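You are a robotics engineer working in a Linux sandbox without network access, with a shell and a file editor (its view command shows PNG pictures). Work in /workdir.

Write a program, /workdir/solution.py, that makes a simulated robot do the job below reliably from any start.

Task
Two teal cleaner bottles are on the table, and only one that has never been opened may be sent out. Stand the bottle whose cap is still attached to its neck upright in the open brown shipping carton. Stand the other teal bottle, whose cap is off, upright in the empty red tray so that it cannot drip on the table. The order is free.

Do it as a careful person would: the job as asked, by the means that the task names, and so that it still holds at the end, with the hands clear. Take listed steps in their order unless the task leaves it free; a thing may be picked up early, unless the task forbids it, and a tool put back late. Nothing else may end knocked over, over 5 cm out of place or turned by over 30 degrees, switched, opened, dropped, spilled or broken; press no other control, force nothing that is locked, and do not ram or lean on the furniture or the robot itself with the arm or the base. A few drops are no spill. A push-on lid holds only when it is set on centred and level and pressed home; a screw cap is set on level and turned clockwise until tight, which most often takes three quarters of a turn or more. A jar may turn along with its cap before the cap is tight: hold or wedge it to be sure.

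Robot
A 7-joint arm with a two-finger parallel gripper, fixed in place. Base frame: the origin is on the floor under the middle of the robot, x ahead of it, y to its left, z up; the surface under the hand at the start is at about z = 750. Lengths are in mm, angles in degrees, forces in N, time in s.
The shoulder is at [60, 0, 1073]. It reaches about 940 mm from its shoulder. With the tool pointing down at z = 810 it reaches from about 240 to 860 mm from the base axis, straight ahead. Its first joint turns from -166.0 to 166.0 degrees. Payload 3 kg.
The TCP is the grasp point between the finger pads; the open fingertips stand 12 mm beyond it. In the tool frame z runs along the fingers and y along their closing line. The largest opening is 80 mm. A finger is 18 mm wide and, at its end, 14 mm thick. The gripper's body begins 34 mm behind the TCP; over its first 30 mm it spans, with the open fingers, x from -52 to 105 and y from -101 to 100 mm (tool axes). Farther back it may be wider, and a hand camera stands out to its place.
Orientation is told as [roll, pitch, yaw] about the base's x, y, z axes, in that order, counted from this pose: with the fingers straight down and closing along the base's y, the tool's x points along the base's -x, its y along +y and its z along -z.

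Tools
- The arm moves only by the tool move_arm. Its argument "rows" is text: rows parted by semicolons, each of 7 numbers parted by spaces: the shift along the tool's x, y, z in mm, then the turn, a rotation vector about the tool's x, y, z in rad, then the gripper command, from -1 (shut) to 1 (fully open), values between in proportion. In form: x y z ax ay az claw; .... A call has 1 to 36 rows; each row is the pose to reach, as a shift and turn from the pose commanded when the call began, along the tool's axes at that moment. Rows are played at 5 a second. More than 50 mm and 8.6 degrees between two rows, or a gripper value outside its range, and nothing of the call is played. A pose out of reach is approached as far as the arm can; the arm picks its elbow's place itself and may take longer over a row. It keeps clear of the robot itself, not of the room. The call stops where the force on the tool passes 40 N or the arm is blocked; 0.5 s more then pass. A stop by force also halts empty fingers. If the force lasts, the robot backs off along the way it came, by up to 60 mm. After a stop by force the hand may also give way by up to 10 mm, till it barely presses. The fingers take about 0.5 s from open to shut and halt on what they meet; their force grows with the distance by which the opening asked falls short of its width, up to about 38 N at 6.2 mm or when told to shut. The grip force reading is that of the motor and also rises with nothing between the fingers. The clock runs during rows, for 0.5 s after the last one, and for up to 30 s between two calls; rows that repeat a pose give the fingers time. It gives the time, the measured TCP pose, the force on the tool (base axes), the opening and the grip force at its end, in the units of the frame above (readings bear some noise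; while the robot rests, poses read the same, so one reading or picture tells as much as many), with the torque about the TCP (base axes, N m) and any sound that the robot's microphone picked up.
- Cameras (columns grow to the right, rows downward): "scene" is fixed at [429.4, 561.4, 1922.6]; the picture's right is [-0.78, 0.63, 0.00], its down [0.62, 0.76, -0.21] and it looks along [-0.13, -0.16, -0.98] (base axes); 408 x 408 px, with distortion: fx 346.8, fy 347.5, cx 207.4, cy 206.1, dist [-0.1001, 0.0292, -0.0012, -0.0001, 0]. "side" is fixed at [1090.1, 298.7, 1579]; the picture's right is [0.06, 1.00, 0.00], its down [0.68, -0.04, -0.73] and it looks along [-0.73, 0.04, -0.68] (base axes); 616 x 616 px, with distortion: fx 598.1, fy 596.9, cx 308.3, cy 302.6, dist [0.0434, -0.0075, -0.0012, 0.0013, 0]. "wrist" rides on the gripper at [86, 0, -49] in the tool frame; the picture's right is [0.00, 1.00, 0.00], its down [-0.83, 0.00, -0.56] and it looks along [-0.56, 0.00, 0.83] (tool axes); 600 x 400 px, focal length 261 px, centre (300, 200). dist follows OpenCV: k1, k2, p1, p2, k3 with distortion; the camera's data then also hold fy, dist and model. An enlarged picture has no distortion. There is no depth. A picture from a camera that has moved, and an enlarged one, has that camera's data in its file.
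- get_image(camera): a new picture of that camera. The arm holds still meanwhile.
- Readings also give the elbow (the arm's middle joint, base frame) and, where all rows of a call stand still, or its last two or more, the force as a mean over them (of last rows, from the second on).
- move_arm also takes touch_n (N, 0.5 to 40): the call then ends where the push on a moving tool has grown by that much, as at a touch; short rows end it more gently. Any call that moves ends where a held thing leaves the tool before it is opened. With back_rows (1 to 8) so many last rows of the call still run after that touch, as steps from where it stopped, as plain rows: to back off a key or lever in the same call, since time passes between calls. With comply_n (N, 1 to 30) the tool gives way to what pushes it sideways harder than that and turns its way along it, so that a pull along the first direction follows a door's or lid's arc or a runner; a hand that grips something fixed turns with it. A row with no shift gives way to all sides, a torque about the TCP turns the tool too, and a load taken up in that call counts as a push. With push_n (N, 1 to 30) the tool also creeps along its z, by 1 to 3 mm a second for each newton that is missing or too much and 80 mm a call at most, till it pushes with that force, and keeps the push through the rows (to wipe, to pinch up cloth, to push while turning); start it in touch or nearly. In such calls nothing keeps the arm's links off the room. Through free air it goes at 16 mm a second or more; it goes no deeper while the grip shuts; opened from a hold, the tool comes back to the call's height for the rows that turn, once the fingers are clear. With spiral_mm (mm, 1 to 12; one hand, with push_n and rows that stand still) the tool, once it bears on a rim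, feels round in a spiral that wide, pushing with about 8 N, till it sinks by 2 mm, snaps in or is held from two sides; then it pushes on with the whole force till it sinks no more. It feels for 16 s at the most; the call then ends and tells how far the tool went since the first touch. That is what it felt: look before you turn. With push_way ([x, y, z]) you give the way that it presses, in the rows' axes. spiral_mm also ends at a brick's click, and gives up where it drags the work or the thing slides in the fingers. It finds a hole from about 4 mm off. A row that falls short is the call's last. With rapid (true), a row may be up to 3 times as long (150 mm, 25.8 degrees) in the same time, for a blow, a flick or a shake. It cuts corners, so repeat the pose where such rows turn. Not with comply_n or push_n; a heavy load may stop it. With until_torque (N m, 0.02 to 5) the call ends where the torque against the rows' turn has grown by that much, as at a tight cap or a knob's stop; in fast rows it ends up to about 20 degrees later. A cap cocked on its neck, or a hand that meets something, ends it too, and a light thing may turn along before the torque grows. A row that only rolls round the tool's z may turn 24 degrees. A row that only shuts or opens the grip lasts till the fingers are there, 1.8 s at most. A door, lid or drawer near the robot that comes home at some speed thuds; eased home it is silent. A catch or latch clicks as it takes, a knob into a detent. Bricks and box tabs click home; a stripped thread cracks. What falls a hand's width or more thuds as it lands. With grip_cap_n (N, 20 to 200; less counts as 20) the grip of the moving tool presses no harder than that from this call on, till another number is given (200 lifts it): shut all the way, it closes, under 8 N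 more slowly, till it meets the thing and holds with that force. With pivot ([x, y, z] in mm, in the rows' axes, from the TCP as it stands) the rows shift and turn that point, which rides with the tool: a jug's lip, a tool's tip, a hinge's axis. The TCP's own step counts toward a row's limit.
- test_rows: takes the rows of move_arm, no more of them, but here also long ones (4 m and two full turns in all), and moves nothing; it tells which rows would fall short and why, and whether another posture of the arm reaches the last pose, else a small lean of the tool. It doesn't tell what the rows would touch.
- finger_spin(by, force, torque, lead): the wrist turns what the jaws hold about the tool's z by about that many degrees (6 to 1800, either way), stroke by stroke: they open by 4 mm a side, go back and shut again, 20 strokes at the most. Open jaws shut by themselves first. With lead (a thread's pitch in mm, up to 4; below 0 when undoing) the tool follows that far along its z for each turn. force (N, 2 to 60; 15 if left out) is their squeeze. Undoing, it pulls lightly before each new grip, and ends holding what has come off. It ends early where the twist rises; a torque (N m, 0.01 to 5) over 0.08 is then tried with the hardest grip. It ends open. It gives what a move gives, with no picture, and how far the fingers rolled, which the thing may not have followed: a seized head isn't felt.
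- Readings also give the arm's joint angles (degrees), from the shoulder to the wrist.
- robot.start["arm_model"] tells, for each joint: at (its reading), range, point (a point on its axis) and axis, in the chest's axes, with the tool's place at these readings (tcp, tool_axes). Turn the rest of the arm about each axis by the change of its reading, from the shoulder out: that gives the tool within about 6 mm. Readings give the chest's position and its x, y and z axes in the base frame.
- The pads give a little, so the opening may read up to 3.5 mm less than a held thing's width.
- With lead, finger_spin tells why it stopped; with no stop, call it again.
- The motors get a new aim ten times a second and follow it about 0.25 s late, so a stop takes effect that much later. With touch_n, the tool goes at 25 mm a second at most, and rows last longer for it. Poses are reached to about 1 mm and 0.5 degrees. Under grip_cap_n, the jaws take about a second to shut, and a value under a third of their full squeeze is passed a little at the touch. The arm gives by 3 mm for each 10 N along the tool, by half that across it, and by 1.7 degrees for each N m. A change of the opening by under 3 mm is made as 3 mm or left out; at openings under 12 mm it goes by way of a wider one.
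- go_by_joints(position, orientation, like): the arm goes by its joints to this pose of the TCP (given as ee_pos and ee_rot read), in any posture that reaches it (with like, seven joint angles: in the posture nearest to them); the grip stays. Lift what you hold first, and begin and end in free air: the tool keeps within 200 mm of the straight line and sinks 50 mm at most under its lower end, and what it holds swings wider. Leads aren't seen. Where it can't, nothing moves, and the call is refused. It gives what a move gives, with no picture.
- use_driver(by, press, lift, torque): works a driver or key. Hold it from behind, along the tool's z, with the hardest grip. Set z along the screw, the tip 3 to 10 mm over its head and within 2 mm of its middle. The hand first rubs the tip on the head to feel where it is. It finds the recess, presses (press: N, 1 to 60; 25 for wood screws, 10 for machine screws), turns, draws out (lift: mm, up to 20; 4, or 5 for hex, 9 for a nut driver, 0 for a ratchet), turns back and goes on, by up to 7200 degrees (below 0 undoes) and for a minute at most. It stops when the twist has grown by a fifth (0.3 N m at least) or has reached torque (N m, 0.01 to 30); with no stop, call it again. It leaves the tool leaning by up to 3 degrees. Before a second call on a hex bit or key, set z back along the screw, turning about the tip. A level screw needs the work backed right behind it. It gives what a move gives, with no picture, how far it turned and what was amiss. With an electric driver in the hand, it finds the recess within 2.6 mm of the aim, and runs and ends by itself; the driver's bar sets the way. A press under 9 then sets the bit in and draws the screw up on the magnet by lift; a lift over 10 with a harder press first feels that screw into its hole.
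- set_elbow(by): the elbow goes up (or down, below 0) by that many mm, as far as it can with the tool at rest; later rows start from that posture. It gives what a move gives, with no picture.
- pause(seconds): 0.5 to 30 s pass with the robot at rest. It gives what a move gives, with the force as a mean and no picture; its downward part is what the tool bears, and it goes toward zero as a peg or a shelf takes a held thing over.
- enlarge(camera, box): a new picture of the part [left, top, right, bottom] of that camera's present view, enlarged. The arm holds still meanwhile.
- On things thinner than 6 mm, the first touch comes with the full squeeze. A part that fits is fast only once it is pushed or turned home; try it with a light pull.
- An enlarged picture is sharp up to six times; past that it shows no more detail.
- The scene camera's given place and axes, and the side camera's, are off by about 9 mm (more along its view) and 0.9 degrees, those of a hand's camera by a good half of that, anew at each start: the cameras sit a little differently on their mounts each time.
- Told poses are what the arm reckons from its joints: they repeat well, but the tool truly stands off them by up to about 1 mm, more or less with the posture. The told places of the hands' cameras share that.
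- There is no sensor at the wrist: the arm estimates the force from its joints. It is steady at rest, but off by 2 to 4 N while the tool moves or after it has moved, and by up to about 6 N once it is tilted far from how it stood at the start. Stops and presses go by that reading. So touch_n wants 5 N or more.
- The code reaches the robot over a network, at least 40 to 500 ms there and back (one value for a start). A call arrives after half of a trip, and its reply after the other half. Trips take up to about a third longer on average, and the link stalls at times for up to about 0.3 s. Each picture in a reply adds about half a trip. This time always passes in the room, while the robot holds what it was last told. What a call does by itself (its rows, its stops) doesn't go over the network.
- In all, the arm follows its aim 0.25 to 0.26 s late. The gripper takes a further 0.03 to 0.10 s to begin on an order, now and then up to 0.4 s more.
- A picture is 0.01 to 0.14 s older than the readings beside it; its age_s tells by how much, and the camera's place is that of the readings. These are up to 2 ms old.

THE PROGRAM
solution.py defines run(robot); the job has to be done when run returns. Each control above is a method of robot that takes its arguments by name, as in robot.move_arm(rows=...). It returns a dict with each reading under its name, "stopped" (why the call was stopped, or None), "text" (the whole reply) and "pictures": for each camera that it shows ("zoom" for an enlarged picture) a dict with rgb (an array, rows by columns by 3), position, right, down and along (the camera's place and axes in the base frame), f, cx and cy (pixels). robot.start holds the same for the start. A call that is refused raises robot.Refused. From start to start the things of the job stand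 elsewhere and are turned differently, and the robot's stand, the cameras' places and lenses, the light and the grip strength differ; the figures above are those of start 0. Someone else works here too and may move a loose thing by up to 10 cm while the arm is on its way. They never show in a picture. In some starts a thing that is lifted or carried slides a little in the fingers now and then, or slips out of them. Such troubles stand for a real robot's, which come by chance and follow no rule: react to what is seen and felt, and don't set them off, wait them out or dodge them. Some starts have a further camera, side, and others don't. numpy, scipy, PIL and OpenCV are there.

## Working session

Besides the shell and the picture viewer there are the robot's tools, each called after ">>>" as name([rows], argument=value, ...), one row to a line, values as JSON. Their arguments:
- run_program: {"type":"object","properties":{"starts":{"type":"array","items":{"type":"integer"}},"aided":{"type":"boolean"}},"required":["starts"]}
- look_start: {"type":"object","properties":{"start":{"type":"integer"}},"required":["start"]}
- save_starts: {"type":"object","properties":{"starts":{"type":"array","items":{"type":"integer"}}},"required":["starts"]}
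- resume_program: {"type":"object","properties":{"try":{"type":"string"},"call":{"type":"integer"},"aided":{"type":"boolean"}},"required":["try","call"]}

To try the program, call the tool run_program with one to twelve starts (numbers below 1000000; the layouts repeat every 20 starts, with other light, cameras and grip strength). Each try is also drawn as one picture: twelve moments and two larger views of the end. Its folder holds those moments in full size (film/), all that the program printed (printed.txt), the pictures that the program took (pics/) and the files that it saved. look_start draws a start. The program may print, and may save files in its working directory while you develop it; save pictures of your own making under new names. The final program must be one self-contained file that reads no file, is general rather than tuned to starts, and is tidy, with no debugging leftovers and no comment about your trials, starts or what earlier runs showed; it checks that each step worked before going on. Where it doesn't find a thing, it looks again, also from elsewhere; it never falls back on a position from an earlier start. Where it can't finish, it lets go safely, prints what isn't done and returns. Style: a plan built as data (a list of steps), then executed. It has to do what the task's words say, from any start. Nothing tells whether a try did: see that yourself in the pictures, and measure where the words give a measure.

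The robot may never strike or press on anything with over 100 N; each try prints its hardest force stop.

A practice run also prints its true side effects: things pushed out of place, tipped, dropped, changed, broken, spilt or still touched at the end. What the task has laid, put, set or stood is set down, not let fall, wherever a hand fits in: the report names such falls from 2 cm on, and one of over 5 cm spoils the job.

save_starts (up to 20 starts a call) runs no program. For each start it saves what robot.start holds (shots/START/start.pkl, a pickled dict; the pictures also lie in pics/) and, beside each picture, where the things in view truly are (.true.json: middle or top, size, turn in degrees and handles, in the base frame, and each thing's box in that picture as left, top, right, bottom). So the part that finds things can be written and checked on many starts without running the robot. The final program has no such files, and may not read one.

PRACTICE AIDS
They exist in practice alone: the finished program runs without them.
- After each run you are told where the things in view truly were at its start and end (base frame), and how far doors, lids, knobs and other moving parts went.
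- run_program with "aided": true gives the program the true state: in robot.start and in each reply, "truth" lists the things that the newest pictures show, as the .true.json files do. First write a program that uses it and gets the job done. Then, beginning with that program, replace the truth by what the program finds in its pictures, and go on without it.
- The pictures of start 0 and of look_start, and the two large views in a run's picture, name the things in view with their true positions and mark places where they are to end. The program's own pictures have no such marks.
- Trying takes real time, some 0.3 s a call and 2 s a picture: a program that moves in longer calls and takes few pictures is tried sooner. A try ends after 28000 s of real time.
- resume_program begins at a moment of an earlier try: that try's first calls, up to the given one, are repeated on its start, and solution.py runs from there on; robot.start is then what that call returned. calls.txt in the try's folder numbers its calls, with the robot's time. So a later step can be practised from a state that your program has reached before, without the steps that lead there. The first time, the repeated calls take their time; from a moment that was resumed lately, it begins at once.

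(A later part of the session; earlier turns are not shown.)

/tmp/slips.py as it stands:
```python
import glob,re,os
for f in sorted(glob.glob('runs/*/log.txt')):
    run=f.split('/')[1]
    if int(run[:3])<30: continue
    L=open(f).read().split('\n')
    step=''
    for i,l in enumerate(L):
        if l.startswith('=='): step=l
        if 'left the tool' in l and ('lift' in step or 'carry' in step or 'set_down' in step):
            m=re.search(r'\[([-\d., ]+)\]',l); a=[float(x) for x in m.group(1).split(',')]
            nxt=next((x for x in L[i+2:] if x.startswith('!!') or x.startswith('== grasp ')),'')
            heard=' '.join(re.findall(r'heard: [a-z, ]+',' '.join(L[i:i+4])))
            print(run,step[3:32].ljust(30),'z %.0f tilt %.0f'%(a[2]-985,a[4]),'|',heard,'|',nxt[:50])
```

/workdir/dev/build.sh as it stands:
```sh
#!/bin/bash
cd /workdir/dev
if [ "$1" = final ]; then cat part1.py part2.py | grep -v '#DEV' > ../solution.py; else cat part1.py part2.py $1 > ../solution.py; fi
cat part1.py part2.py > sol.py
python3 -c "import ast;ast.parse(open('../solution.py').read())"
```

View /workdir/runs/095_start87/film.png

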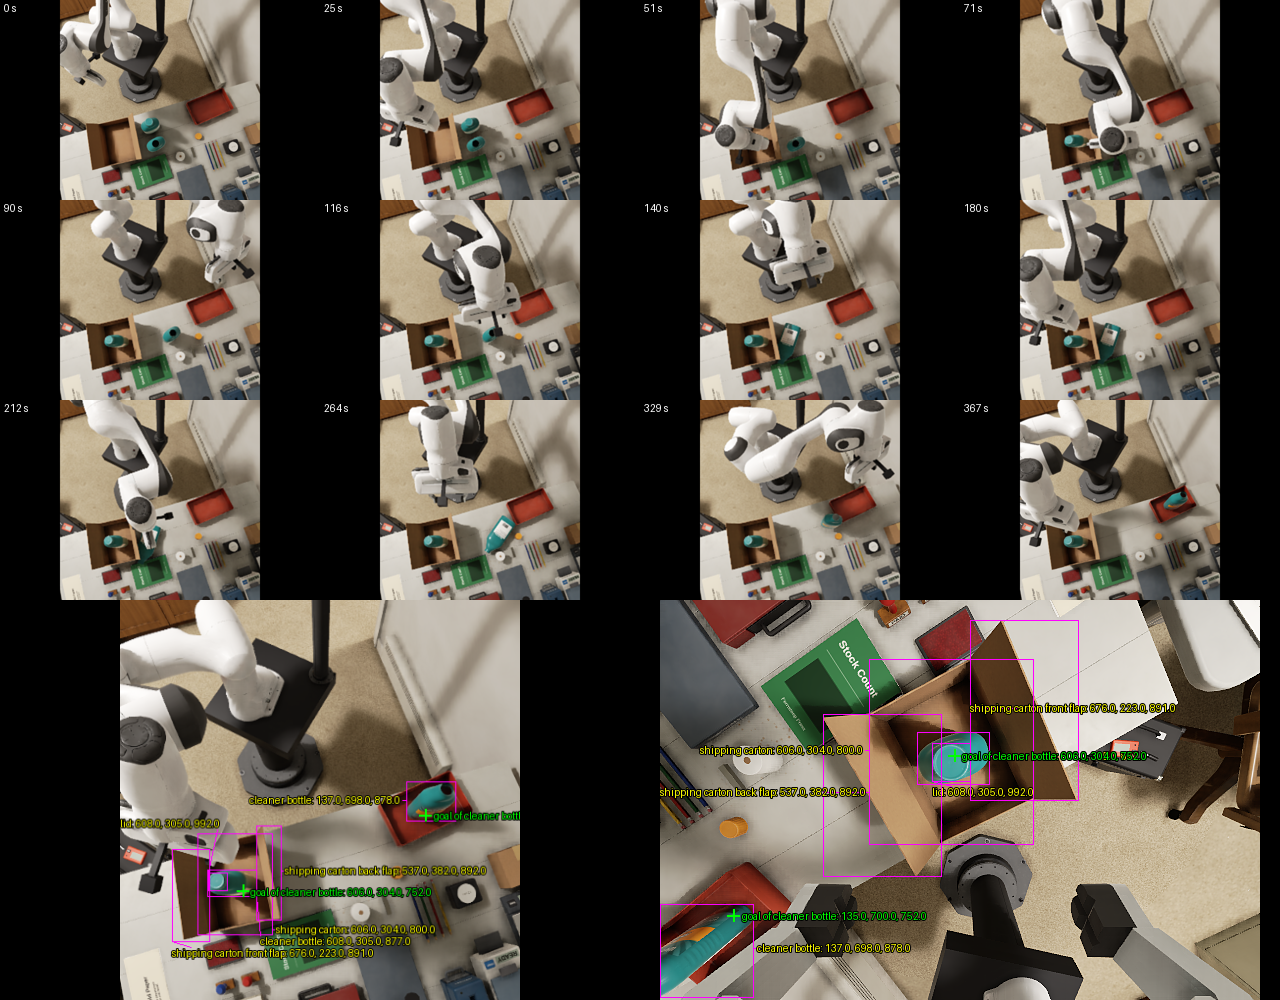

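```bash
cd /workdir; grep -v "^   [0-9]" runs/095_start87/log.txt | cut -c1-150 | grep -v "match 0\.[0-6]" | head -90
```

```text
== survey []
gains [0.95261806 0.97414667 0.97955394]
mount [-1.375  3.875  2.125 -0.075] 0.8555834
capped bottle [605.6 302.  750. ] -55 0.0 match 1.15 cap 1.00
capped bottle [605.6 302.  750. ] -55 0.0 match 1.15 cap 1.00
capped bottle [605.6 302.  750. ] -55 0.0 match 1.15 cap 1.00
open bottle [609.2 301.2 750. ] -54 0.0 match 0.71 cap 9.00
open bottle [609.2 301.2 750. ] -54 0.0 match 0.71 cap 9.00
open bottle [609.2 301.2 750. ] -54 0.0 match 0.71 cap 9.00
open bottle [609.2 301.2 750. ] -54 0.0 match 0.71 cap 9.00
open bottle [609.2 301.2 750. ] -54 0.0 match 0.71 cap 9.00
== locate ['capped bottle', 'brown carton']
brown carton [603. 305.  41.] [1.   0.46 0.91]
capped bottle [602.4 306.  750. ] -59 0.0 match 1.44 cap 0.92
== grasp ['capped bottle', 'brown carton']
capped bottle [601.2 304.  750. ] -65 0.0 match 1.02 cap 0.47
== lift ['capped bottle', 'brown carton']
held [ 4.6 -0.5  2.3] 1.6 0.78
brown carton [604. 304.  40.] [0.53 0.5  0.96]
== carry ['capped bottle', 'brown carton']
held [ 6.  -1.   3.3] 1.3 0.83
brown carton [604. 304.  40.] [0.54 0.52 0.96]
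== set_down ['capped bottle', 'brown carton']
== let_go ['capped bottle', 'brown carton']
let go [3.8 3.4 1. ] 0.61
== confirm ['capped bottle', 'brown carton']
capped bottle [605.5 304.7 750. ] -59 0.0 match 1.44 cap 0.91
brown carton [602. 306.  41.] [0.98 0.48 0.98]
confirm lean 0.0 room 33.9 [606. 305. 756.]
== locate ['open bottle', 'red tray']
red tray [154. 686. 141.] [1.   0.63 0.98]
open bottle [607.6 302.  750. ] 116 0.0 match 0.78 cap 9.00
open bottle [607.6 302.  750. ] 116 0.0 match 0.78 cap 9.00
open bottle [607.6 302.  750. ] 116 0.0 match 0.78 cap 9.00
open bottle [610.4 301.2 750. ] 115 0.0 match 0.75 cap 9.00
open bottle [610.4 301.2 750. ] 115 0.0 match 0.75 cap 9.00
fallen [544. 453. 780.] 97 9 0.72 fill 0.73
  upright 0.3
!! the open bottle has fallen over
== grasp_fallen ['open bottle', 'red tray']
fallen grip [649. 470. 779. -30.  -5.] -26.9 687 [ 418.  427. 1002.  -37.   88.]
!! the neck of the fallen open bottle cannot be reached
== pull_clear ['open bottle', 'red tray']
pull? [-113.  140.    0.] 8.8
fallen grip [536. 610. 779. -43.   0.] -2.3 691 [ 305.  566. 1002.  -37.   93.]
  test 8 every row is in reach
fallen grip [570. 568. 779. -39.   0.] -11.3 681 [ 339.  524. 1002.  -37.   93.]
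pull? [-28. 178.   0.] 10.0
fallen grip [621. 648. 779. -40.  35.] -26.3 707 [ 390.  604. 1002.  -37.  128.]
pull? [-34. 217.   0.] 10.4
fallen grip [615. 687. 779. -42.  35.] -40.1 735 [ 384.  644. 1002.  -37.  128.]
pull? [-138.  171.    0.] 11.6
fallen grip [511. 641. 779. -46.   0.] -3.1 701 [ 280.  597. 1002.  -37.   93.]
  test 8 every row is in reach
fallen grip [553. 590. 779. -41.   0.] -2.3 686 [ 322.  546. 1002.  -37.   93.]
  test 8 every row is in reach
press [ 465.  441.  829. -275.    0.] 0.9
== locate ['open bottle', 'red tray']
red tray [155. 686. 141.] [1.   0.61 0.98]
open bottle [597.6 315.2 750. ] 118 0.0 match 0.70 cap 9.00
open bottle [597.6 315.2 750. ] -62 0.0 match 0.70 cap 9.00
open bottle [616.4 295.2 750. ] 121 0.0 match 0.82 cap 0.87
open bottle [616.4 295.2 750. ] 121 0.0 match 0.82 cap 0.87
open bottle [616.4 295.2 750. ] 121 0.0 match 0.82 cap 0.87
open bottle [616.4 295.2 750. ] -59 0.0 match 0.82 cap 0.87
fallen [412. 590. 781.] 89 -8 1.05 fill 0.92
  upright 0.34
!! the open bottle has fallen over
== grasp_fallen ['open bottle', 'red tray']
fallen grip [ 519.  575.  788. -239.    5.] -3.7 662 [ 290.  620.  994. -216.  -84.]
  test 16 would fall short: row 15, 16 (row 15: the arm would meet the robot's body; short by 14.0 mm and 4.0 degrees; a
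fallen grip [ 519.  575.  788. -239.    5.] -5.0 662 [ 292.  619.  994. -142.  -84.]
  test 18 every row is in reach
fallen [420. 592. 772.] 95 -7 0.96 fill 0.89
  upright 0.24
fallen grip [ 527.  579.  778. -238.    5.] -4.3 671 [ 296.  620. 1004. -216.  -89.]
  test 6 every row is in reach
fallen [417. 592. 779.] 94 -7 0.92 fill 0.93
  upright 0.29
fallen grip [ 524.  579.  780. -238.    5.] -4.1 669 [ 292.  613.  998. -216.  -87.]
  test 7 every row is in reach
== stand_up ['open bottle', 'red tray']
== let_go ['open bottle', 'red tray']
let go [-0.4 -2.6 18.7] 0.59
== locate ['open bottle', 'red tray']
red tray [146. 688. 142.] [1.   0.39 0.91]
red tray [136. 697. 142.] [1.   0.52 0.98]
open bottle [308.  619.5 750. ] -68 0.0 match 1.35 cap -0.98
== grasp ['open bottle', 'red tray']
open bottle [308.4 619.9 750. ] -66 0.0 match 1.16 cap -0.87
```

```bash
cd /workdir/dev; cat slips.py; python3 slips.py 2>&1 | tail -60
```

```text
import glob,re,os,numpy as np
for d in sorted(glob.glob('../runs/*_start*')):
    if not os.path.exists(d+'/log.txt'): continue
    r=int(os.path.basename(d)[:3])
    if r not in (59,60,61,62,79,81): continue
    L=open(d+'/log.txt').read().split('\n')
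    step=''; cont={}; t0=None
    for i,l in enumerate(L):
        if l.startswith('=='):
            step=l[3:]
        m=re.match(r'(brown carton|red tray) \[([^\]]*)\] \[(.*)\]',l)
        if m and float(m.group(3).split()[1])>0.4: cont[m.group(1)]=np.array(m.group(2).split(),float)
        if 'left the tool' in l and re.match(r'\s*[\d.]+ \[',l):
            m=re.match(r'\s*([\d.]+) \[([^\]]*)\]',l); aim=np.array(m.group(2).split(','),float)
            c=cont.get('red tray' if 'red tray' in step else 'brown carton')
            loc=''
            if c is not None:
                a=np.radians(c[2]); v=aim[:2]-c[:2]; loc=np.abs([v@[np.cos(a),np.sin(a)],v@[-np.sin(a),np.cos(a)]]).round()
            nxt=[x for x in L[i+2:i+60] if x.startswith('!!')][:1]
            print(os.path.basename(d),(step.split()+['?'])[0],'tray' if 'red tray' in step else 'carton','h',round(aim[2]-985),'tilt',aim[4:].round(),'local',loc,nxt)
059_start47 lift carton h 66 tilt [-0.] local [ 46. 201.] ['!! the bottle slipped out of the fingers']
059_start47 carry tray h 74 tilt [0.] local [263.  52.] []
059_start50 lift tray h 48 tilt [-0.] local [378.  41.] ['!! the bottle slipped out of the fingers']
059_start50 carry tray h 74 tilt [0.] local [285.  27.] []
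059_start51 lift tray h 46 tilt [0.] local [ 17. 302.] []
061_start53 carry tray h 74 tilt [25.] local [224.  22.] []
061_start59 lift tray h 74 tilt [10.] local [ 23. 433.] ['!! the bottle slipped out of the fingers']
061_start59 carry tray h 74 tilt [10.] local [ 10. 370.] ['!! the bottle slipped out of the fingers']
061_start59 lift tray h 42 tilt [10.] local [ 13. 401.] ['!! the bottle slipped out of the fingers']
061_start59 carry tray h 74 tilt [10.] local [  8. 335.] []
061_start60 lift tray h 42 tilt [0.] local [157. 281.] []
061_start61 carry tray h 75 tilt [10.] local [230. 155.] []
079_start53 lift tray h 74 tilt [25.] local [333.  73.] ['!! the open bottle has fallen over']
079_start72 carry tray h 75 tilt [25.] local [234. 233.] ['!! the open bottle has fallen over']
081_start53 carry tray h 74 tilt [10.] local [225.  19.] []
```

```bash
cd /workdir/dev; ./build.sh final; cp part1.py part1_v96.py; cp part2.py part2_v96.py; cp ../solution.py final_v96.py; diff final_v94.py ../solution.py; grep -n "note(\|open(\|truth\|DEV" ../solution.py; awk 'length>120' ../solution.py | wc -l; python3 -m pyflakes ../solution.py 2>&1 | head
```

```text
240c240
<     def hide(self, points):
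---
>     def hide(self, points, keep_teal=False):
242c242,245
<         outline = cv2.convexHull(self.project(points).astype(np.int32))
---
>         teal, outline = self.layers["teal"], cv2.convexHull(self.project(points).astype(np.int32))
>         hidden = cv2.fillConvexPoly(np.zeros(teal.shape, np.uint8), outline, 1) > 0
>         if keep_teal:
>             hidden &= cv2.dilate(teal, np.ones((7, 7))) < 0.5
244c247
<             cv2.fillConvexPoly(self.layers[name], outline, 0)
---
>             self.layers[name][hidden] = 0
330a334
>         self.flaps = np.array(edges[1:])
332c336
<             self.level_edges[height + flap[1]] = along_lines([edge[1:3] for edge in edges[1:]], CELL)
---
>             self.level_edges[height + flap[1]] = along_lines(self.flaps[:, 1:3], CELL)
494c498,499
<         pose, value = self.best_fit(views, leads, FREELY)
---
>         fits = [self.refine(views, lead, FREELY) for lead in leads]
>         pose, value = max(fits, key=lambda fit: fit[1] + self.filled(views, to_base(fit[0], self.unlabelled)))
812,813c817,821
<         for view in views if other in self.known else ():
<             view.hide(to_base(self.known[other], other.walls))
---
>         for view in views:
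>             if other in self.known:
>                 view.hide(to_base(self.known[other], other.walls))
>             for flap in to_base(self.known[CARTON], CARTON.flaps) if CARTON in self.known else ():
>                 view.hide(flap, keep_teal=True)
1074c1082,1083
<             return min(4, *(hand_clearance(step, points) for step in way)) - max(too_far, 0) - aim[4] / 20
---
>             awkward = aim[4] / 20 + (aim[3] < -200)
>             return min(4, *(hand_clearance(step, points) for step in way)) - max(too_far, 0) - awkward
1077c1086
<         postures = lattice(range(-15, -200, -20), [0, 20])
---
>         postures = lattice(range(-15, -300, -10), [0, 20])
0
python3.13: No module named pyflakes
```

>>> run_program(starts=[93,94,95,96,97,98,99,100,101,102,103,104])

```text
start 93: the program ran to its end; ended at 127 s after 68 calls; force stops 0; side effects: none; picture: runs/096_start93/film.png
truly, at the start (base frame, mm): cleaner bottle middle [620.0, 354.0, 874.0], turned 114.0 degrees; shipping carton top [740.0, 197.0, 752.0], turned 52.0 degrees; cleaner bottle middle [334.0, 661.0, 874.0], turned -146.0 degrees; outgoing post tray top [40.0, 838.0, 752.0], turned 137.0 degrees
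truly, at the end (base frame, mm): cleaner bottle middle [740.0, 199.0, 877.0], turned 100.0 degrees; shipping carton top [740.0, 197.0, 752.0], turned 52.0 degrees; cleaner bottle middle [37.0, 837.0, 878.0], turned -122.0 degrees; outgoing post tray top [40.0, 838.0, 752.0], turned 137.0 degrees; lid middle [740.0, 199.0, 992.0], turned 100.0 degrees; shipping carton back flap middle [656.0, 264.0, 891.0], turned to 115.0 degrees (shut 0.0, open 130.0); shipping carton front flap middle [824.0, 131.0, 891.0], turned to 115.0 degrees (shut 0.0, open 130.0); shipping carton middle [740.0, 197.0, 800.0], turned 52.0 degrees
truly, parts that move: shipping carton back flap turns from 0 (shut) to 130 (open) degrees: 115 at the start, 115 to 115 on the way, 115 at the end; shipping carton front flap turns from 0 (shut) to 130 (open) degrees: 115 at the start, 115 to 115 on the way, 115 at the end; adding machine zero key slides from 0 (shut) to 3 (open) mm: -0 at the start, -0 to -0 on the way, -0 at the end; adding machine total key slides from 0 (shut) to 3 (open) mm: -0 at the start, -0 to -0 on the way, -0 at the end; adding machine plus key slides from 0 (shut) to 3 (open) mm: -0 at the start, -0 to -0 on the way, -0 at the end; heavy stapler lever turns from 0 (shut) to 32 (open) degrees: -0 at the start, -0 to -0 on the way, -0 at the end; postal scale tare key slides from 0 (shut) to 3 (open) mm: -0 at the start, -0 to -0 on the way, -0 at the end
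lift: the bottle slipped out of the fingers
Both bottles stand where they belong.

start 94: the program ran to its end; ended at 192 s after 111 calls; force stops 0; side effects: none; picture: runs/096_start94/film.png
truly, at the start (base frame, mm): cleaner bottle middle [356.0, 453.0, 874.0], turned -38.0 degrees; shipping carton top [532.0, 338.0, 752.0], turned 64.0 degrees; cleaner bottle middle [298.0, 636.0, 874.0], turned -158.0 degrees; outgoing post tray top [16.0, 842.0, 752.0], turned 113.0 degrees; lid middle [356.0, 453.0, 989.0], turned -38.0 degrees; shipping carton back flap middle [436.0, 385.0, 891.0], turned to 115.0 degrees (shut 0.0, open 130.0)
truly, at the end (base frame, mm): cleaner bottle middle [535.0, 344.0, 877.0], turned -59.0 degrees; shipping carton top [532.0, 338.0, 752.0], turned 64.0 degrees; cleaner bottle middle [15.0, 846.0, 878.0], turned -146.0 degrees; outgoing post tray top [16.0, 842.0, 752.0], turned 113.0 degrees; lid middle [535.0, 344.0, 992.0], turned -59.0 degrees; shipping carton back flap middle [436.0, 385.0, 891.0], turned to 115.0 degrees (shut 0.0, open 130.0); shipping carton front flap middle [628.0, 291.0, 891.0], turned to 115.0 degrees (shut 0.0, open 130.0); shipping carton middle [532.0, 338.0, 800.0], turned 64.0 degrees
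truly, parts that move: shipping carton back flap turns from 0 (shut) to 130 (open) degrees: 115 at the start, 115 to 115 on the way, 115 at the end; shipping carton front flap turns from 0 (shut) to 130 (open) degrees: 115 at the start, 115 to 115 on the way, 115 at the end; adding machine zero key slides from 0 (shut) to 3 (open) mm: -0 at the start, -0 to -0 on the way, -0 at the end; adding machine total key slides from 0 (shut) to 3 (open) mm: -0 at the start, -0 to -0 on the way, -0 at the end; heavy stapler lever turns from 0 (shut) to 32 (open) degrees: -0 at the start, -0 to -0 on the way, -0 at the end; label printer print key slides from 0 (shut) to 3 (open) mm: -0 at the start, -0 to -0 on the way, -0 at the end; postal scale tare key slides from 0 (shut) to 3 (open) mm: -0 at the start, -0 to -0 on the way, -0 at the end; postal scale power key slides from 0 (shut) to 3 (open) mm: -0 at the start, -0 to -0 on the way, -0 at the end
lift: the bottle slipped out of the fingers
lift: the bottle slipped out of the fingers
lift: the open bottle has slid in the fingers
lift: the bottle slipped out of the fingers
Both bottles stand where they belong.

start 95: the program ran to its end; ended at 93 s after 55 calls; force stops 0; side effects: none; picture: runs/096_start95/film.png
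truly, at the start (base frame, mm): cleaner bottle middle [409.0, 449.0, 874.0], turned 139.0 degrees; shipping carton top [684.0, 272.0, 752.0], turned 103.0 degrees; cleaner bottle middle [344.0, 587.0, 874.0], turned -20.0 degrees; outgoing post tray top [211.0, 751.0, 752.0], turned 138.0 degrees; shipping carton back flap middle [580.0, 249.0, 891.0], turned to 115.0 degrees (shut 0.0, open 130.0); lid middle [409.0, 449.0, 989.0], turned 139.0 degrees; shipping carton middle [684.0, 272.0, 800.0], turned 103.0 degrees; shipping carton front flap middle [788.0, 296.0, 891.0], turned to 115.0 degrees (shut 0.0, open 130.0)
truly, at the end (base frame, mm): cleaner bottle middle [686.0, 278.0, 877.0], turned 111.0 degrees; cleaner bottle middle [206.0, 756.0, 878.0], turned -10.0 degrees; outgoing post tray top [211.0, 751.0, 752.0], turned 138.0 degrees; lid middle [686.0, 278.0, 992.0], turned 111.0 degrees; shipping carton back flap middle [580.0, 249.0, 891.0], turned to 115.0 degrees (shut 0.0, open 130.0); shipping carton front flap middle [788.0, 296.0, 891.0], turned to 115.0 degrees (shut 0.0, open 130.0); shipping carton middle [684.0, 272.0, 800.0], turned 103.0 degrees
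truly, parts that move: shipping carton back flap turns from 0 (shut) to 130 (open) degrees: 115 at the start, 115 to 115 on the way, 115 at the end; shipping carton front flap turns from 0 (shut) to 130 (open) degrees: 115 at the start, 115 to 115 on the way, 115 at the end; heavy stapler lever turns from 0 (shut) to 32 (open) degrees: -0 at the start, -0 to -0 on the way, -0 at the end; adding machine zero key slides from 0 (shut) to 3 (open) mm: -0 at the start, -0 to -0 on the way, -0 at the end; adding machine total key slides from 0 (shut) to 3 (open) mm: -0 at the start, -0 to -0 on the way, -0 at the end; adding machine one key slides from 0 (shut) to 3 (open) mm: -0 at the start, -0 to -0 on the way, -0 at the end; postal scale tare key slides from 0 (shut) to 3 (open) mm: -0 at the start, -0 to -0 on the way, -0 at the end
Both bottles stand where they belong.

start 96: the program ran to its end; ended at 107 s after 54 calls; force stops 0; side effects: none; picture: runs/096_start96/film.png
truly, at the start (base frame, mm): cleaner bottle middle [436.0, 445.0, 874.0], turned 168.0 degrees; shipping carton top [612.0, 261.0, 752.0], turned -65.0 degrees; cleaner bottle middle [258.0, 595.0, 874.0], turned -114.0 degrees; outgoing post tray top [61.0, 834.0, 752.0], turned -23.0 degrees; lid middle [436.0, 445.0, 989.0], turned 168.0 degrees
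truly, at the end (base frame, mm): cleaner bottle middle [612.0, 262.0, 877.0], turned 143.0 degrees; shipping carton top [612.0, 261.0, 752.0], turned -65.0 degrees; cleaner bottle middle [61.0, 830.0, 878.0], turned -93.0 degrees; outgoing post tray top [61.0, 834.0, 752.0], turned -23.0 degrees; lid middle [612.0, 262.0, 992.0], turned 143.0 degrees; shipping carton front flap middle [515.0, 216.0, 891.0], turned to 115.0 degrees (shut 0.0, open 130.0); shipping carton back flap middle [708.0, 306.0, 891.0], turned to 115.0 degrees (shut 0.0, open 130.0); shipping carton middle [612.0, 261.0, 800.0], turned -65.0 degrees
truly, parts that move: shipping carton front flap turns from 0 (shut) to 130 (open) degrees: 115 at the start, 115 to 115 on the way, 115 at the end; shipping carton back flap turns from 0 (shut) to 130 (open) degrees: 115 at the start, 115 to 115 on the way, 115 at the end; adding machine zero key slides from 0 (shut) to 3 (open) mm: -0 at the start, -0 to -0 on the way, -0 at the end; adding machine total key slides from 0 (shut) to 3 (open) mm: -0 at the start, -0 to -0 on the way, -0 at the end; heavy stapler lever turns from 0 (shut) to 32 (open) degrees: -0 at the start, -0 to -0 on the way, -0 at the end; label printer print key slides from 0 (shut) to 3 (open) mm: -0 at the start, -0 to -0 on the way, -0 at the end; postal scale tare key slides from 0 (shut) to 3 (open) mm: -0 at the start, -0 to -0 on the way, -0 at the end; postal scale power key slides from 0 (shut) to 3 (open) mm: -0 at the start, -0 to -0 on the way, -0 at the end
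Both bottles stand where they belong.

start 97: the program ran to its end; ended at 281 s after 176 calls; force stops 0; side effects: floor cleaner/cap was pushed out of place; picture: runs/096_start97/film.png
truly, at the start (base frame, mm): cleaner bottle middle [479.0, 398.0, 874.0], turned 77.0 degrees; shipping carton top [637.0, 223.0, 752.0], turned 36.0 degrees; cleaner bottle middle [341.0, 594.0, 874.0], turned -147.0 degrees; outgoing post tray top [80.0, 834.0, 752.0], turned 157.0 degrees; lid middle [479.0, 398.0, 989.0], turned 77.0 degrees; shipping carton back flap middle [575.0, 309.0, 891.0], turned to 115.0 degrees (shut 0.0, open 130.0); shipping carton front flap middle [699.0, 136.0, 891.0], turned to 115.0 degrees (shut 0.0, open 130.0); shipping carton middle [637.0, 223.0, 800.0], turned 36.0 degrees
truly, at the end (base frame, mm): cleaner bottle middle [639.0, 221.0, 877.0], turned 55.0 degrees; shipping carton top [637.0, 223.0, 752.0], turned 36.0 degrees; cleaner bottle middle [76.0, 838.0, 878.0], turned -143.0 degrees; outgoing post tray top [69.0, 839.0, 752.0], turned 157.0 degrees; lid middle [639.0, 221.0, 992.0], turned 55.0 degrees; shipping carton back flap middle [575.0, 309.0, 891.0], turned to 115.0 degrees (shut 0.0, open 130.0); shipping carton front flap middle [699.0, 136.0, 891.0], turned to 115.0 degrees (shut 0.0, open 130.0); shipping carton middle [637.0, 223.0, 800.0], turned 36.0 degrees
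truly, parts that move: shipping carton back flap turns from 0 (shut) to 130 (open) degrees: 115 at the start, 115 to 115 on the way, 115 at the end; shipping carton front flap turns from 0 (shut) to 130 (open) degrees: 115 at the start, 115 to 115 on the way, 115 at the end; adding machine zero key slides from 0 (shut) to 3 (open) mm: -0 at the start, -0 to -0 on the way, -0 at the end; adding machine total key slides from 0 (shut) to 3 (open) mm: -0 at the start, -0 to -0 on the way, -0 at the end; heavy stapler lever turns from 0 (shut) to 32 (open) degrees: -0 at the start, -0 to -0 on the way, -0 at the end; postal scale tare key slides from 0 (shut) to 3 (open) mm: -0 at the start, -0 to -0 on the way, -0 at the end; label printer print key slides from 0 (shut) to 3 (open) mm: -0 at the start, -0 to -0 on the way, -0 at the end; postal scale power key slides from 0 (shut) to 3 (open) mm: -0 at the start, -0 to -0 on the way, -0 at the end
carry: the bottle slipped out of the fingers
locate: the open bottle has fallen over
grasp_fallen: the neck of the fallen open bottle cannot be reached
locate: the open bottle has fallen over
lift: the bottle slipped out of the fingers
carry: the bottle slipped out of the fingers
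lift: the open bottle has slid in the fingers
Both bottles stand where they belong.

start 98: the program ran to its end; ended at 89 s after 52 calls; force stops 0; side effects: none; picture: runs/096_start98/film.png
truly, at the start (base frame, mm): cleaner bottle middle [416.0, 322.0, 874.0], turned -113.0 degrees; shipping carton top [622.0, 175.0, 752.0], turned 135.0 degrees; cleaner bottle middle [305.0, 462.0, 874.0], turned 158.0 degrees; outgoing post tray top [144.0, 687.0, 752.0], turned -29.0 degrees; outgoing post tray middle [144.0, 687.0, 775.0], turned -119.0 degrees
truly, at the end (base frame, mm): cleaner bottle middle [621.0, 178.0, 877.0], turned -138.0 degrees; shipping carton top [622.0, 175.0, 752.0], turned 135.0 degrees; cleaner bottle middle [143.0, 690.0, 878.0], turned 179.0 degrees; outgoing post tray top [144.0, 687.0, 752.0], turned -29.0 degrees; lid middle [621.0, 178.0, 992.0], turned -138.0 degrees; shipping carton back flap middle [546.0, 99.0, 891.0], turned to 115.0 degrees (shut 0.0, open 130.0); shipping carton front flap middle [697.0, 250.0, 891.0], turned to 115.0 degrees (shut 0.0, open 130.0); shipping carton middle [622.0, 175.0, 800.0], turned 135.0 degrees
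truly, parts that move: shipping carton back flap turns from 0 (shut) to 130 (open) degrees: 115 at the start, 115 to 115 on the way, 115 at the end; shipping carton front flap turns from 0 (shut) to 130 (open) degrees: 115 at the start, 115 to 115 on the way, 115 at the end; adding machine zero key slides from 0 (shut) to 3 (open) mm: -0 at the start, -0 to -0 on the way, -0 at the end; adding machine total key slides from 0 (shut) to 3 (open) mm: -0 at the start, -0 to -0 on the way, -0 at the end; adding machine one key slides from 0 (shut) to 3 (open) mm: -0 at the start, -0 to -0 on the way, -0 at the end; postal scale tare key slides from 0 (shut) to 3 (open) mm: -0 at the start, -0 to -0 on the way, -0 at the end
Both bottles stand where they belong.

start 99: the program ran to its end; ended at 97 s after 57 calls; force stops 0; side effects: none; picture: runs/096_start99/film.png
truly, at the start (base frame, mm): cleaner bottle middle [374.0, 431.0, 874.0], turned 165.0 degrees; shipping carton top [614.0, 193.0, 752.0], turned -31.0 degrees; cleaner bottle middle [405.0, 542.0, 874.0], turned -52.0 degrees; outgoing post tray top [35.0, 766.0, 752.0], turned -118.0 degrees; outgoing post tray middle [35.0, 766.0, 775.0], turned 152.0 degrees; lid middle [374.0, 431.0, 989.0], turned 165.0 degrees
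truly, at the end (base frame, mm): cleaner bottle middle [619.0, 196.0, 877.0], turned 131.0 degrees; shipping carton top [614.0, 193.0, 752.0], turned -31.0 degrees; cleaner bottle middle [35.0, 771.0, 878.0], turned -18.0 degrees; outgoing post tray top [35.0, 766.0, 752.0], turned -118.0 degrees; lid middle [619.0, 196.0, 992.0], turned 131.0 degrees; shipping carton front flap middle [560.0, 101.0, 891.0], turned to 115.0 degrees (shut 0.0, open 130.0); shipping carton back flap middle [669.0, 285.0, 891.0], turned to 115.0 degrees (shut 0.0, open 130.0); shipping carton middle [614.0, 193.0, 800.0], turned -31.0 degrees
truly, parts that move: shipping carton back flap turns from 0 (shut) to 130 (open) degrees: 115 at the start, 115 to 115 on the way, 115 at the end; shipping carton front flap turns from 0 (shut) to 130 (open) degrees: 115 at the start, 115 to 115 on the way, 115 at the end; adding machine zero key slides from 0 (shut) to 3 (open) mm: -0 at the start, -0 to -0 on the way, -0 at the end; adding machine total key slides from 0 (shut) to 3 (open) mm: -0 at the start, -0 to -0 on the way, -0 at the end; heavy stapler lever turns from 0 (shut) to 32 (open) degrees: -0 at the start, -0 to -0 on the way, -0 at the end; postal scale tare key slides from 0 (shut) to 3 (open) mm: -0 at the start, -0 to -0 on the way, -0 at the end; postal scale power key slides from 0 (shut) to 3 (open) mm: -0 at the start, -0 to -0 on the way, -0 at the end
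Both bottles stand where they belong.

start 100: the program ran to its end; ended at 93 s after 54 calls; force stops 0; side effects: none; picture: runs/096_start100/film.png
truly, at the start (base frame, mm): cleaner bottle middle [471.0, 427.0, 874.0], turned -37.0 degrees; shipping carton top [620.0, 190.0, 752.0], turned 161.0 degrees; cleaner bottle middle [355.0, 526.0, 874.0], turned 119.0 degrees; outgoing post tray top [89.0, 710.0, 752.0], turned 26.0 degrees; shipping carton back flap middle [586.0, 89.0, 891.0], turned to 115.0 degrees (shut 0.0, open 130.0); lid middle [471.0, 427.0, 989.0], turned -37.0 degrees; shipping carton front flap middle [654.0, 291.0, 891.0], turned to 115.0 degrees (shut 0.0, open 130.0); shipping carton middle [620.0, 190.0, 800.0], turned 161.0 degrees
truly, at the end (base frame, mm): cleaner bottle middle [622.0, 192.0, 877.0], turned -65.0 degrees; shipping carton top [620.0, 190.0, 752.0], turned 162.0 degrees; cleaner bottle middle [85.0, 713.0, 878.0], turned 147.0 degrees; outgoing post tray top [89.0, 710.0, 752.0], turned 26.0 degrees; lid middle [622.0, 192.0, 992.0], turned -65.0 degrees; shipping carton back flap middle [586.0, 89.0, 891.0], turned to 115.0 degrees (shut 0.0, open 130.0); shipping carton front flap middle [654.0, 291.0, 891.0], turned to 115.0 degrees (shut 0.0, open 130.0); shipping carton middle [620.0, 190.0, 800.0], turned 162.0 degrees
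truly, parts that move: shipping carton back flap turns from 0 (shut) to 130 (open) degrees: 115 at the start, 115 to 115 on the way, 115 at the end; shipping carton front flap turns from 0 (shut) to 130 (open) degrees: 115 at the start, 115 to 115 on the way, 115 at the end; heavy stapler lever turns from 0 (shut) to 32 (open) degrees: -0 at the start, -0 to -0 on the way, -0 at the end; adding machine zero key slides from 0 (shut) to 3 (open) mm: -0 at the start, -0 to -0 on the way, -0 at the end; adding machine total key slides from 0 (shut) to 3 (open) mm: -0 at the start, -0 to -0 on the way, -0 at the end; postal scale tare key slides from 0 (shut) to 3 (open) mm: -0 at the start, -0 to -0 on the way, -0 at the end
Both bottles stand where they belong.

start 101: the program ran to its end; ended at 99 s after 55 calls; force stops 0; side effects: none; picture: runs/096_start101/film.png
truly, at the start (base frame, mm): cleaner bottle middle [558.0, 426.0, 874.0], turned 37.0 degrees; shipping carton top [656.0, 228.0, 752.0], turned -73.0 degrees; cleaner bottle middle [434.0, 605.0, 874.0], turned -33.0 degrees; outgoing post tray top [113.0, 769.0, 752.0], turned -4.0 degrees; lid middle [558.0, 426.0, 989.0], turned 37.0 degrees; shipping carton front flap middle [554.0, 197.0, 891.0], turned to 115.0 degrees (shut 0.0, open 130.0)
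truly, at the end (base frame, mm): cleaner bottle middle [659.0, 229.0, 877.0], turned 18.0 degrees; shipping carton top [656.0, 228.0, 752.0], turned -73.0 degrees; cleaner bottle middle [113.0, 769.0, 878.0], turned -5.0 degrees; outgoing post tray top [113.0, 769.0, 752.0], turned -4.0 degrees; lid middle [659.0, 229.0, 992.0], turned 18.0 degrees; shipping carton front flap middle [554.0, 197.0, 891.0], turned to 115.0 degrees (shut 0.0, open 130.0); shipping carton back flap middle [758.0, 259.0, 891.0], turned to 115.0 degrees (shut 0.0, open 130.0); shipping carton middle [656.0, 228.0, 800.0], turned -73.0 degrees
truly, parts that move: shipping carton front flap turns from 0 (shut) to 130 (open) degrees: 115 at the start, 115 to 115 on the way, 115 at the end; shipping carton back flap turns from 0 (shut) to 130 (open) degrees: 115 at the start, 115 to 115 on the way, 115 at the end; adding machine zero key slides from 0 (shut) to 3 (open) mm: -0 at the start, -0 to -0 on the way, -0 at the end; adding machine total key slides from 0 (shut) to 3 (open) mm: -0 at the start, -0 to -0 on the way, -0 at the end; heavy stapler lever turns from 0 (shut) to 32 (open) degrees: -0 at the start, -0 to -0 on the way, -0 at the end; label printer print key slides from 0 (shut) to 3 (open) mm: -0 at the start, -0 to -0 on the way, -0 at the end; postal scale tare key slides from 0 (shut) to 3 (open) mm: -0 at the start, -0 to -0 on the way, -0 at the end; postal scale power key slides from 0 (shut) to 3 (open) mm: -0 at the start, -0 to -0 on the way, -0 at the end
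Both bottles stand where they belong.

start 102: the program ran to its end; ended at 98 s after 55 calls; force stops 0; side effects: none; picture: runs/096_start102/film.png
truly, at the start (base frame, mm): cleaner bottle middle [491.0, 494.0, 874.0], turned 132.0 degrees; shipping carton top [627.0, 336.0, 752.0], turned 46.0 degrees; cleaner bottle middle [373.0, 607.0, 874.0], turned 20.0 degrees; outgoing post tray top [132.0, 812.0, 752.0], turned 175.0 degrees; lid middle [491.0, 494.0, 989.0], turned 132.0 degrees; outgoing post tray middle [132.0, 812.0, 775.0], turned 85.0 degrees; shipping carton back flap middle [550.0, 410.0, 891.0], turned to 115.0 degrees (shut 0.0, open 130.0)
truly, at the end (base frame, mm): cleaner bottle middle [629.0, 339.0, 877.0], turned 114.0 degrees; shipping carton top [627.0, 336.0, 752.0], turned 46.0 degrees; cleaner bottle middle [128.0, 813.0, 878.0], turned 39.0 degrees; outgoing post tray top [132.0, 812.0, 752.0], turned 175.0 degrees; lid middle [629.0, 339.0, 993.0], turned 114.0 degrees; shipping carton back flap middle [550.0, 410.0, 891.0], turned to 115.0 degrees (shut 0.0, open 130.0); shipping carton front flap middle [704.0, 262.0, 891.0], turned to 115.0 degrees (shut 0.0, open 130.0); shipping carton middle [627.0, 336.0, 800.0], turned 46.0 degrees
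truly, parts that move: shipping carton back flap turns from 0 (shut) to 130 (open) degrees: 115 at the start, 115 to 115 on the way, 115 at the end; shipping carton front flap turns from 0 (shut) to 130 (open) degrees: 115 at the start, 115 to 115 on the way, 115 at the end; adding machine zero key slides from 0 (shut) to 3 (open) mm: -0 at the start, -0 to -0 on the way, -0 at the end; adding machine total key slides from 0 (shut) to 3 (open) mm: -0 at the start, -0 to -0 on the way, -0 at the end; adding machine one key slides from 0 (shut) to 3 (open) mm: -0 at the start, -0 to -0 on the way, -0 at the end; heavy stapler lever turns from 0 (shut) to 32 (open) degrees: -0 at the start, -0 to -0 on the way, -0 at the end; postal scale tare key slides from 0 (shut) to 3 (open) mm: -0 at the start, -0 to -0 on the way, -0 at the end
Both bottles stand where they belong.

start 103: the program ran to its end; ended at 97 s after 57 calls; force stops 0; side effects: none; picture: runs/096_start103/film.png
truly, at the start (base frame, mm): cleaner bottle middle [313.0, 414.0, 874.0], turned -33.0 degrees; shipping carton top [600.0, 188.0, 752.0], turned 34.0 degrees; cleaner bottle middle [343.0, 586.0, 874.0], turned -58.0 degrees; outgoing post tray top [80.0, 752.0, 752.0], turned -132.0 degrees; lid middle [313.0, 414.0, 989.0], turned -33.0 degrees; shipping carton back flap middle [541.0, 276.0, 891.0], turned to 115.0 degrees (shut 0.0, open 130.0); lid middle [283.0, 707.0, 762.0], turned -135.0 degrees; paper roll middle [438.0, 658.0, 778.0], turned -135.0 degrees; staple strip middle [382.0, 721.0, 755.0], turned -45.0 degrees; outgoing post tray middle [80.0, 752.0, 775.0], turned 138.0 degrees
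truly, at the end (base frame, mm): cleaner bottle middle [602.0, 189.0, 877.0], turned -73.0 degrees; shipping carton top [600.0, 187.0, 752.0], turned 34.0 degrees; cleaner bottle middle [81.0, 750.0, 878.0], turned -32.0 degrees; outgoing post tray top [80.0, 752.0, 752.0], turned -132.0 degrees; lid middle [602.0, 189.0, 992.0], turned -73.0 degrees; shipping carton back flap middle [541.0, 276.0, 891.0], turned to 115.0 degrees (shut 0.0, open 130.0); shipping carton front flap middle [660.0, 99.0, 891.0], turned to 115.0 degrees (shut 0.0, open 130.0); shipping carton middle [600.0, 187.0, 800.0], turned 34.0 degrees
truly, parts that move: shipping carton back flap turns from 0 (shut) to 130 (open) degrees: 115 at the start, 115 to 115 on the way, 115 at the end; shipping carton front flap turns from 0 (shut) to 130 (open) degrees: 115 at the start, 115 to 115 on the way, 115 at the end; adding machine total key slides from 0 (shut) to 3 (open) mm: -0 at the start, -0 to -0 on the way, -0 at the end; adding machine zero key slides from 0 (shut) to 3 (open) mm: -0 at the start, -0 to -0 on the way, -0 at the end; heavy stapler lever turns from 0 (shut) to 32 (open) degrees: -0 at the start, -0 to -0 on the way, -0 at the end; postal scale tare key slides from 0 (shut) to 3 (open) mm: -0 at the start, -0 to -0 on the way, -0 at the end
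Both bottles stand where they belong.

start 104: the program ran to its end; ended at 123 s after 66 calls; force stops 0; side effects: none; picture: runs/096_start104/film.png
truly, at the start (base frame, mm): cleaner bottle middle [479.0, 416.0, 874.0], turned -13.0 degrees; shipping carton top [684.0, 282.0, 752.0], turned -56.0 degrees; cleaner bottle middle [371.0, 650.0, 874.0], turned 155.0 degrees; outgoing post tray top [188.0, 769.0, 752.0], turned -39.0 degrees; lid middle [479.0, 416.0, 989.0], turned -13.0 degrees; shipping carton front flap middle [595.0, 222.0, 891.0], turned to 115.0 degrees (shut 0.0, open 130.0); paper roll middle [509.0, 728.0, 778.0], turned -135.0 degrees; lid middle [353.0, 778.0, 762.0], turned -135.0 degrees; outgoing post tray middle [188.0, 769.0, 775.0], turned -129.0 degrees
truly, at the end (base frame, mm): cleaner bottle middle [686.0, 284.0, 877.0], turned -34.0 degrees; shipping carton top [684.0, 282.0, 752.0], turned -56.0 degrees; cleaner bottle middle [187.0, 769.0, 878.0], turned 171.0 degrees; outgoing post tray top [188.0, 769.0, 752.0], turned -39.0 degrees; lid middle [686.0, 284.0, 992.0], turned -34.0 degrees; shipping carton front flap middle [595.0, 222.0, 891.0], turned to 115.0 degrees (shut 0.0, open 130.0); shipping carton back flap middle [772.0, 342.0, 891.0], turned to 115.0 degrees (shut 0.0, open 130.0); shipping carton middle [684.0, 282.0, 800.0], turned -56.0 degrees
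truly, parts that move: shipping carton front flap turns from 0 (shut) to 130 (open) degrees: 115 at the start, 115 to 115 on the way, 115 at the end; shipping carton back flap turns from 0 (shut) to 130 (open) degrees: 115 at the start, 115 to 115 on the way, 115 at the end; adding machine total key slides from 0 (shut) to 3 (open) mm: -0 at the start, -0 to -0 on the way, -0 at the end; adding machine zero key slides from 0 (shut) to 3 (open) mm: -0 at the start, -0 to -0 on the way, -0 at the end; heavy stapler lever turns from 0 (shut) to 32 (open) degrees: -0 at the start, -0 to -0 on the way, -0 at the end; postal scale tare key slides from 0 (shut) to 3 (open) mm: -0 at the start, -0 to -0 on the way, -0 at the end
lift: the bottle slipped out of the fingers
Both bottles stand where they belong.
```

View /workdir/runs/096_start97/film.png

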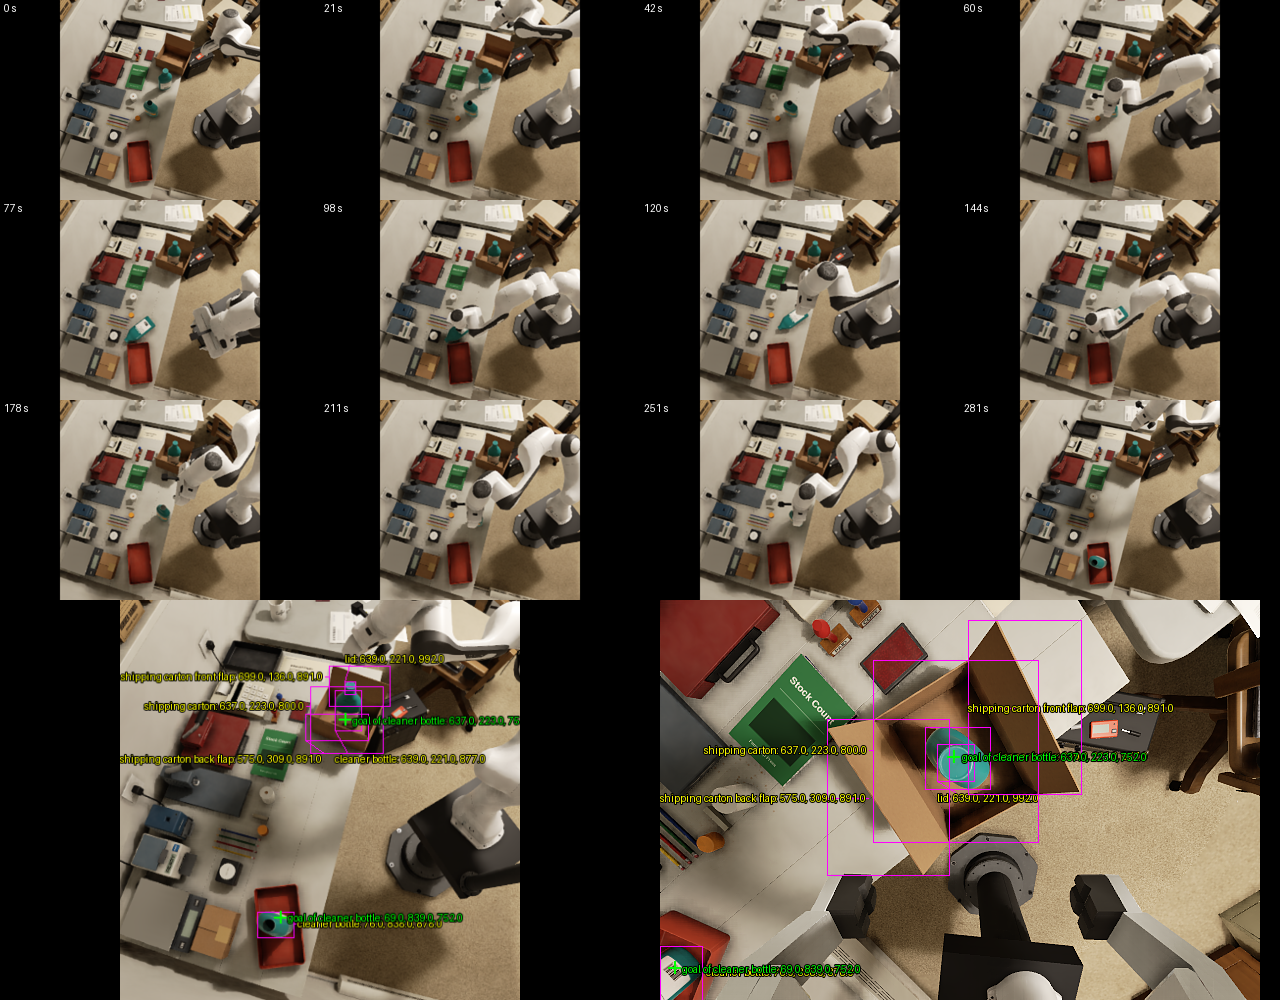

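```bash
cd /workdir; ls runs/096_start97/pics | grep png | tr '\n' ' '; echo; cat runs/096_start97/calls.txt | awk '{printf "%s:%s:%s ", $1,$2,$4}'
```

```text
000_scene.png 000_side.png 000_wrist.png 004_wrist.png 006_wrist.png 009_wrist.png 012_wrist.png 014_wrist.png 016_wrist.png 021_wrist.png 024_wrist.png 030_wrist.png 035_wrist.png 038_wrist.png 040_wrist.png 042_wrist.png 047_wrist.png 055_wrist.png 057_wrist.png 060_wrist.png 062_wrist.png 064_wrist.png 084_wrist.png 087_wrist.png 089_wrist.png 091_wrist.png 094_wrist.png 099_wrist.png 102_wrist.png 116_wrist.png 122_wrist.png 125_wrist.png 127_wrist.png 137_wrist.png 139_wrist.png 141_wrist.png 146_wrist.png 153_wrist.png 155_wrist.png 157_wrist.png 159_wrist.png 161_wrist.png 164_wrist.png 166_wrist.png 170_wrist.png 178_wrist.png 182_wrist.png 184_wrist.png 187_wrist.png 191_wrist.png 193_wrist.png 195_wrist.png 201_wrist.png 205_wrist.png 208_wrist.png 
1:7.9:move_arm 2:9.8:move_arm 3:9.9:get_image 4:11.9:move_arm 5:12.0:get_image 6:14.0:move_arm 7:14.0:get_image 8:20.7:move_arm 9:20.7:get_image 10:22.8:move_arm 11:22.8:get_image 12:24.7:move_arm 13:24.8:get_image 14:26.6:move_arm 15:28.2:move_arm 16:30.9:move_arm 17:31.0:get_image 18:36.4:move_arm 19:36.5:get_image 20:38.2:move_arm 21:41.8:move_arm 22:43.3:move_arm 23:44.5:move_arm 24:44.5:get_image 25:46.4:move_arm 26:47.6:move_arm 27:49.1:move_arm 28:49.2:get_image 29:53.5:move_arm 30:53.5:get_image 31:55.8:move_arm 32:55.8:get_image 33:57.6:move_arm 34:57.7:get_image 35:59.5:move_arm 36:61.3:move_arm 37:64.1:move_arm 38:64.1:get_image 39:65.4:move_arm 40:67.4:move_arm 41:69.1:move_arm 42:70.5:move_arm 43:72.5:move_arm 44:72.5:get_image 45:74.5:move_arm 46:74.6:get_image 47:77.2:move_arm 48:77.2:get_image 49:79.2:move_arm 50:79.3:get_image 51:81.3:move_arm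 52:81.4:get_image 53:85.1:test_rows 54:86.8:test_rows 55:87.2:test_rows 56:91.3:move_arm 57:92.8:move_arm 58:95.6:move_arm 59:98.5:move_arm 60:106.2:move_arm 61:107.0:move_arm 62:108.4:move_arm 63:109.9:move_arm 64:111.5:move_arm 65:112.6:move_arm 66:118.0:move_arm 67:118.0:get_image 68:120.1:move_arm 69:120.1:get_image 70:122.3:move_arm 71:122.3:get_image 72:124.4:move_arm 73:124.4:get_image 74:126.4:move_arm 75:126.5:get_image 76:129.9:test_rows 77:134.7:move_arm 78:136.2:move_arm 79:136.3:get_image 80:137.1:test_rows 81:138.6:move_arm 82:138.6:get_image 83:139.3:test_rows 84:140.9:move_arm 85:144.4:move_arm 86:145.8:move_arm 87:148.6:move_arm 88:150.1:move_arm 89:157.9:move_arm 90:158.6:move_arm 91:160.9:move_arm 92:162.5:move_arm 93:163.6:move_arm 94:163.7:get_image 95:165.6:move_arm 96:167.7:move_arm 97:169.9:move_arm 98:176.0:move_arm 99:176.1:get_image 100:178.3:move_arm 101:178.3:get_image 102:180.5:move_arm 103:180.6:get_image 104:182.4:move_arm 105:184.0:move_arm 106:185.7:move_arm 107:187.7:move_arm 108:189.4:move_arm 109:190.8:move_arm 110:191.8:move_arm 111:193.8:move_arm 112:193.9:get_image 113:196.1:move_arm 114:196.2:get_image 115:198.0:move_arm 116:198.1:get_image 117:199.9:move_arm 118:201.7:move_arm 119:204.5:move_arm 120:204.5:get_image 121:206.4:move_arm 122:208.4:move_arm 123:210.1:move_arm 124:211.5:move_arm 125:213.4:move_arm 126:213.5:get_image 127:215.3:move_arm 128:215.3:get_image 129:217.6:move_arm 130:217.7:get_image 131:219.7:move_arm 132:219.8:get_image 133:221.8:move_arm 134:221.8:get_image 135:225.2:move_arm 136:225.3:get_image 137:227.2:move_arm 138:227.2:get_image 139:229.1:move_arm 140:230.8:move_arm 141:233.6:move_arm 142:233.6:get_image 143:234.8:move_arm 144:236.2:move_arm 145:238.3:move_arm 146:239.6:move_arm 147:241.1:move_arm 148:242.5:move_arm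 149:242.5:get_image 150:244.4:move_arm 151:245.6:move_arm 152:247.5:move_arm 153:247.6:get_image 154:249.6:move_arm 155:249.7:get_image 156:251.5:move_arm 157:251.5:get_image 158:253.4:move_arm 159:255.2:move_arm 160:257.9:move_arm 161:258.0:get_image 162:260.5:move_arm 163:260.6:get_image 164:264.1:move_arm 165:264.2:get_image 166:265.7:move_arm 167:269.2:move_arm 168:270.7:move_arm 169:271.9:move_arm 170:271.9:get_image 171:273.8:move_arm 172:275.0:move_arm 173:276.7:move_arm 174:276.8:get_image 175:281.3:move_arm 176:281.3:get_image 
```

```bash
cd /workdir; python3 -c "
import cv2,numpy as np
ns=(40,42,47,55,57,62,84,89,99)
ims=[cv2.putText(cv2.imread('runs/096_start97/pics/%03d_wrist.png'%n),str(n),(5,25),0,0.8,(0,0,255),2) for n in ns]
cv2.imwrite('view/m97.png',np.vstack([np.hstack(ims[i:i+3]) for i in (0,3,6)]))"
```

```text
(no output)
```

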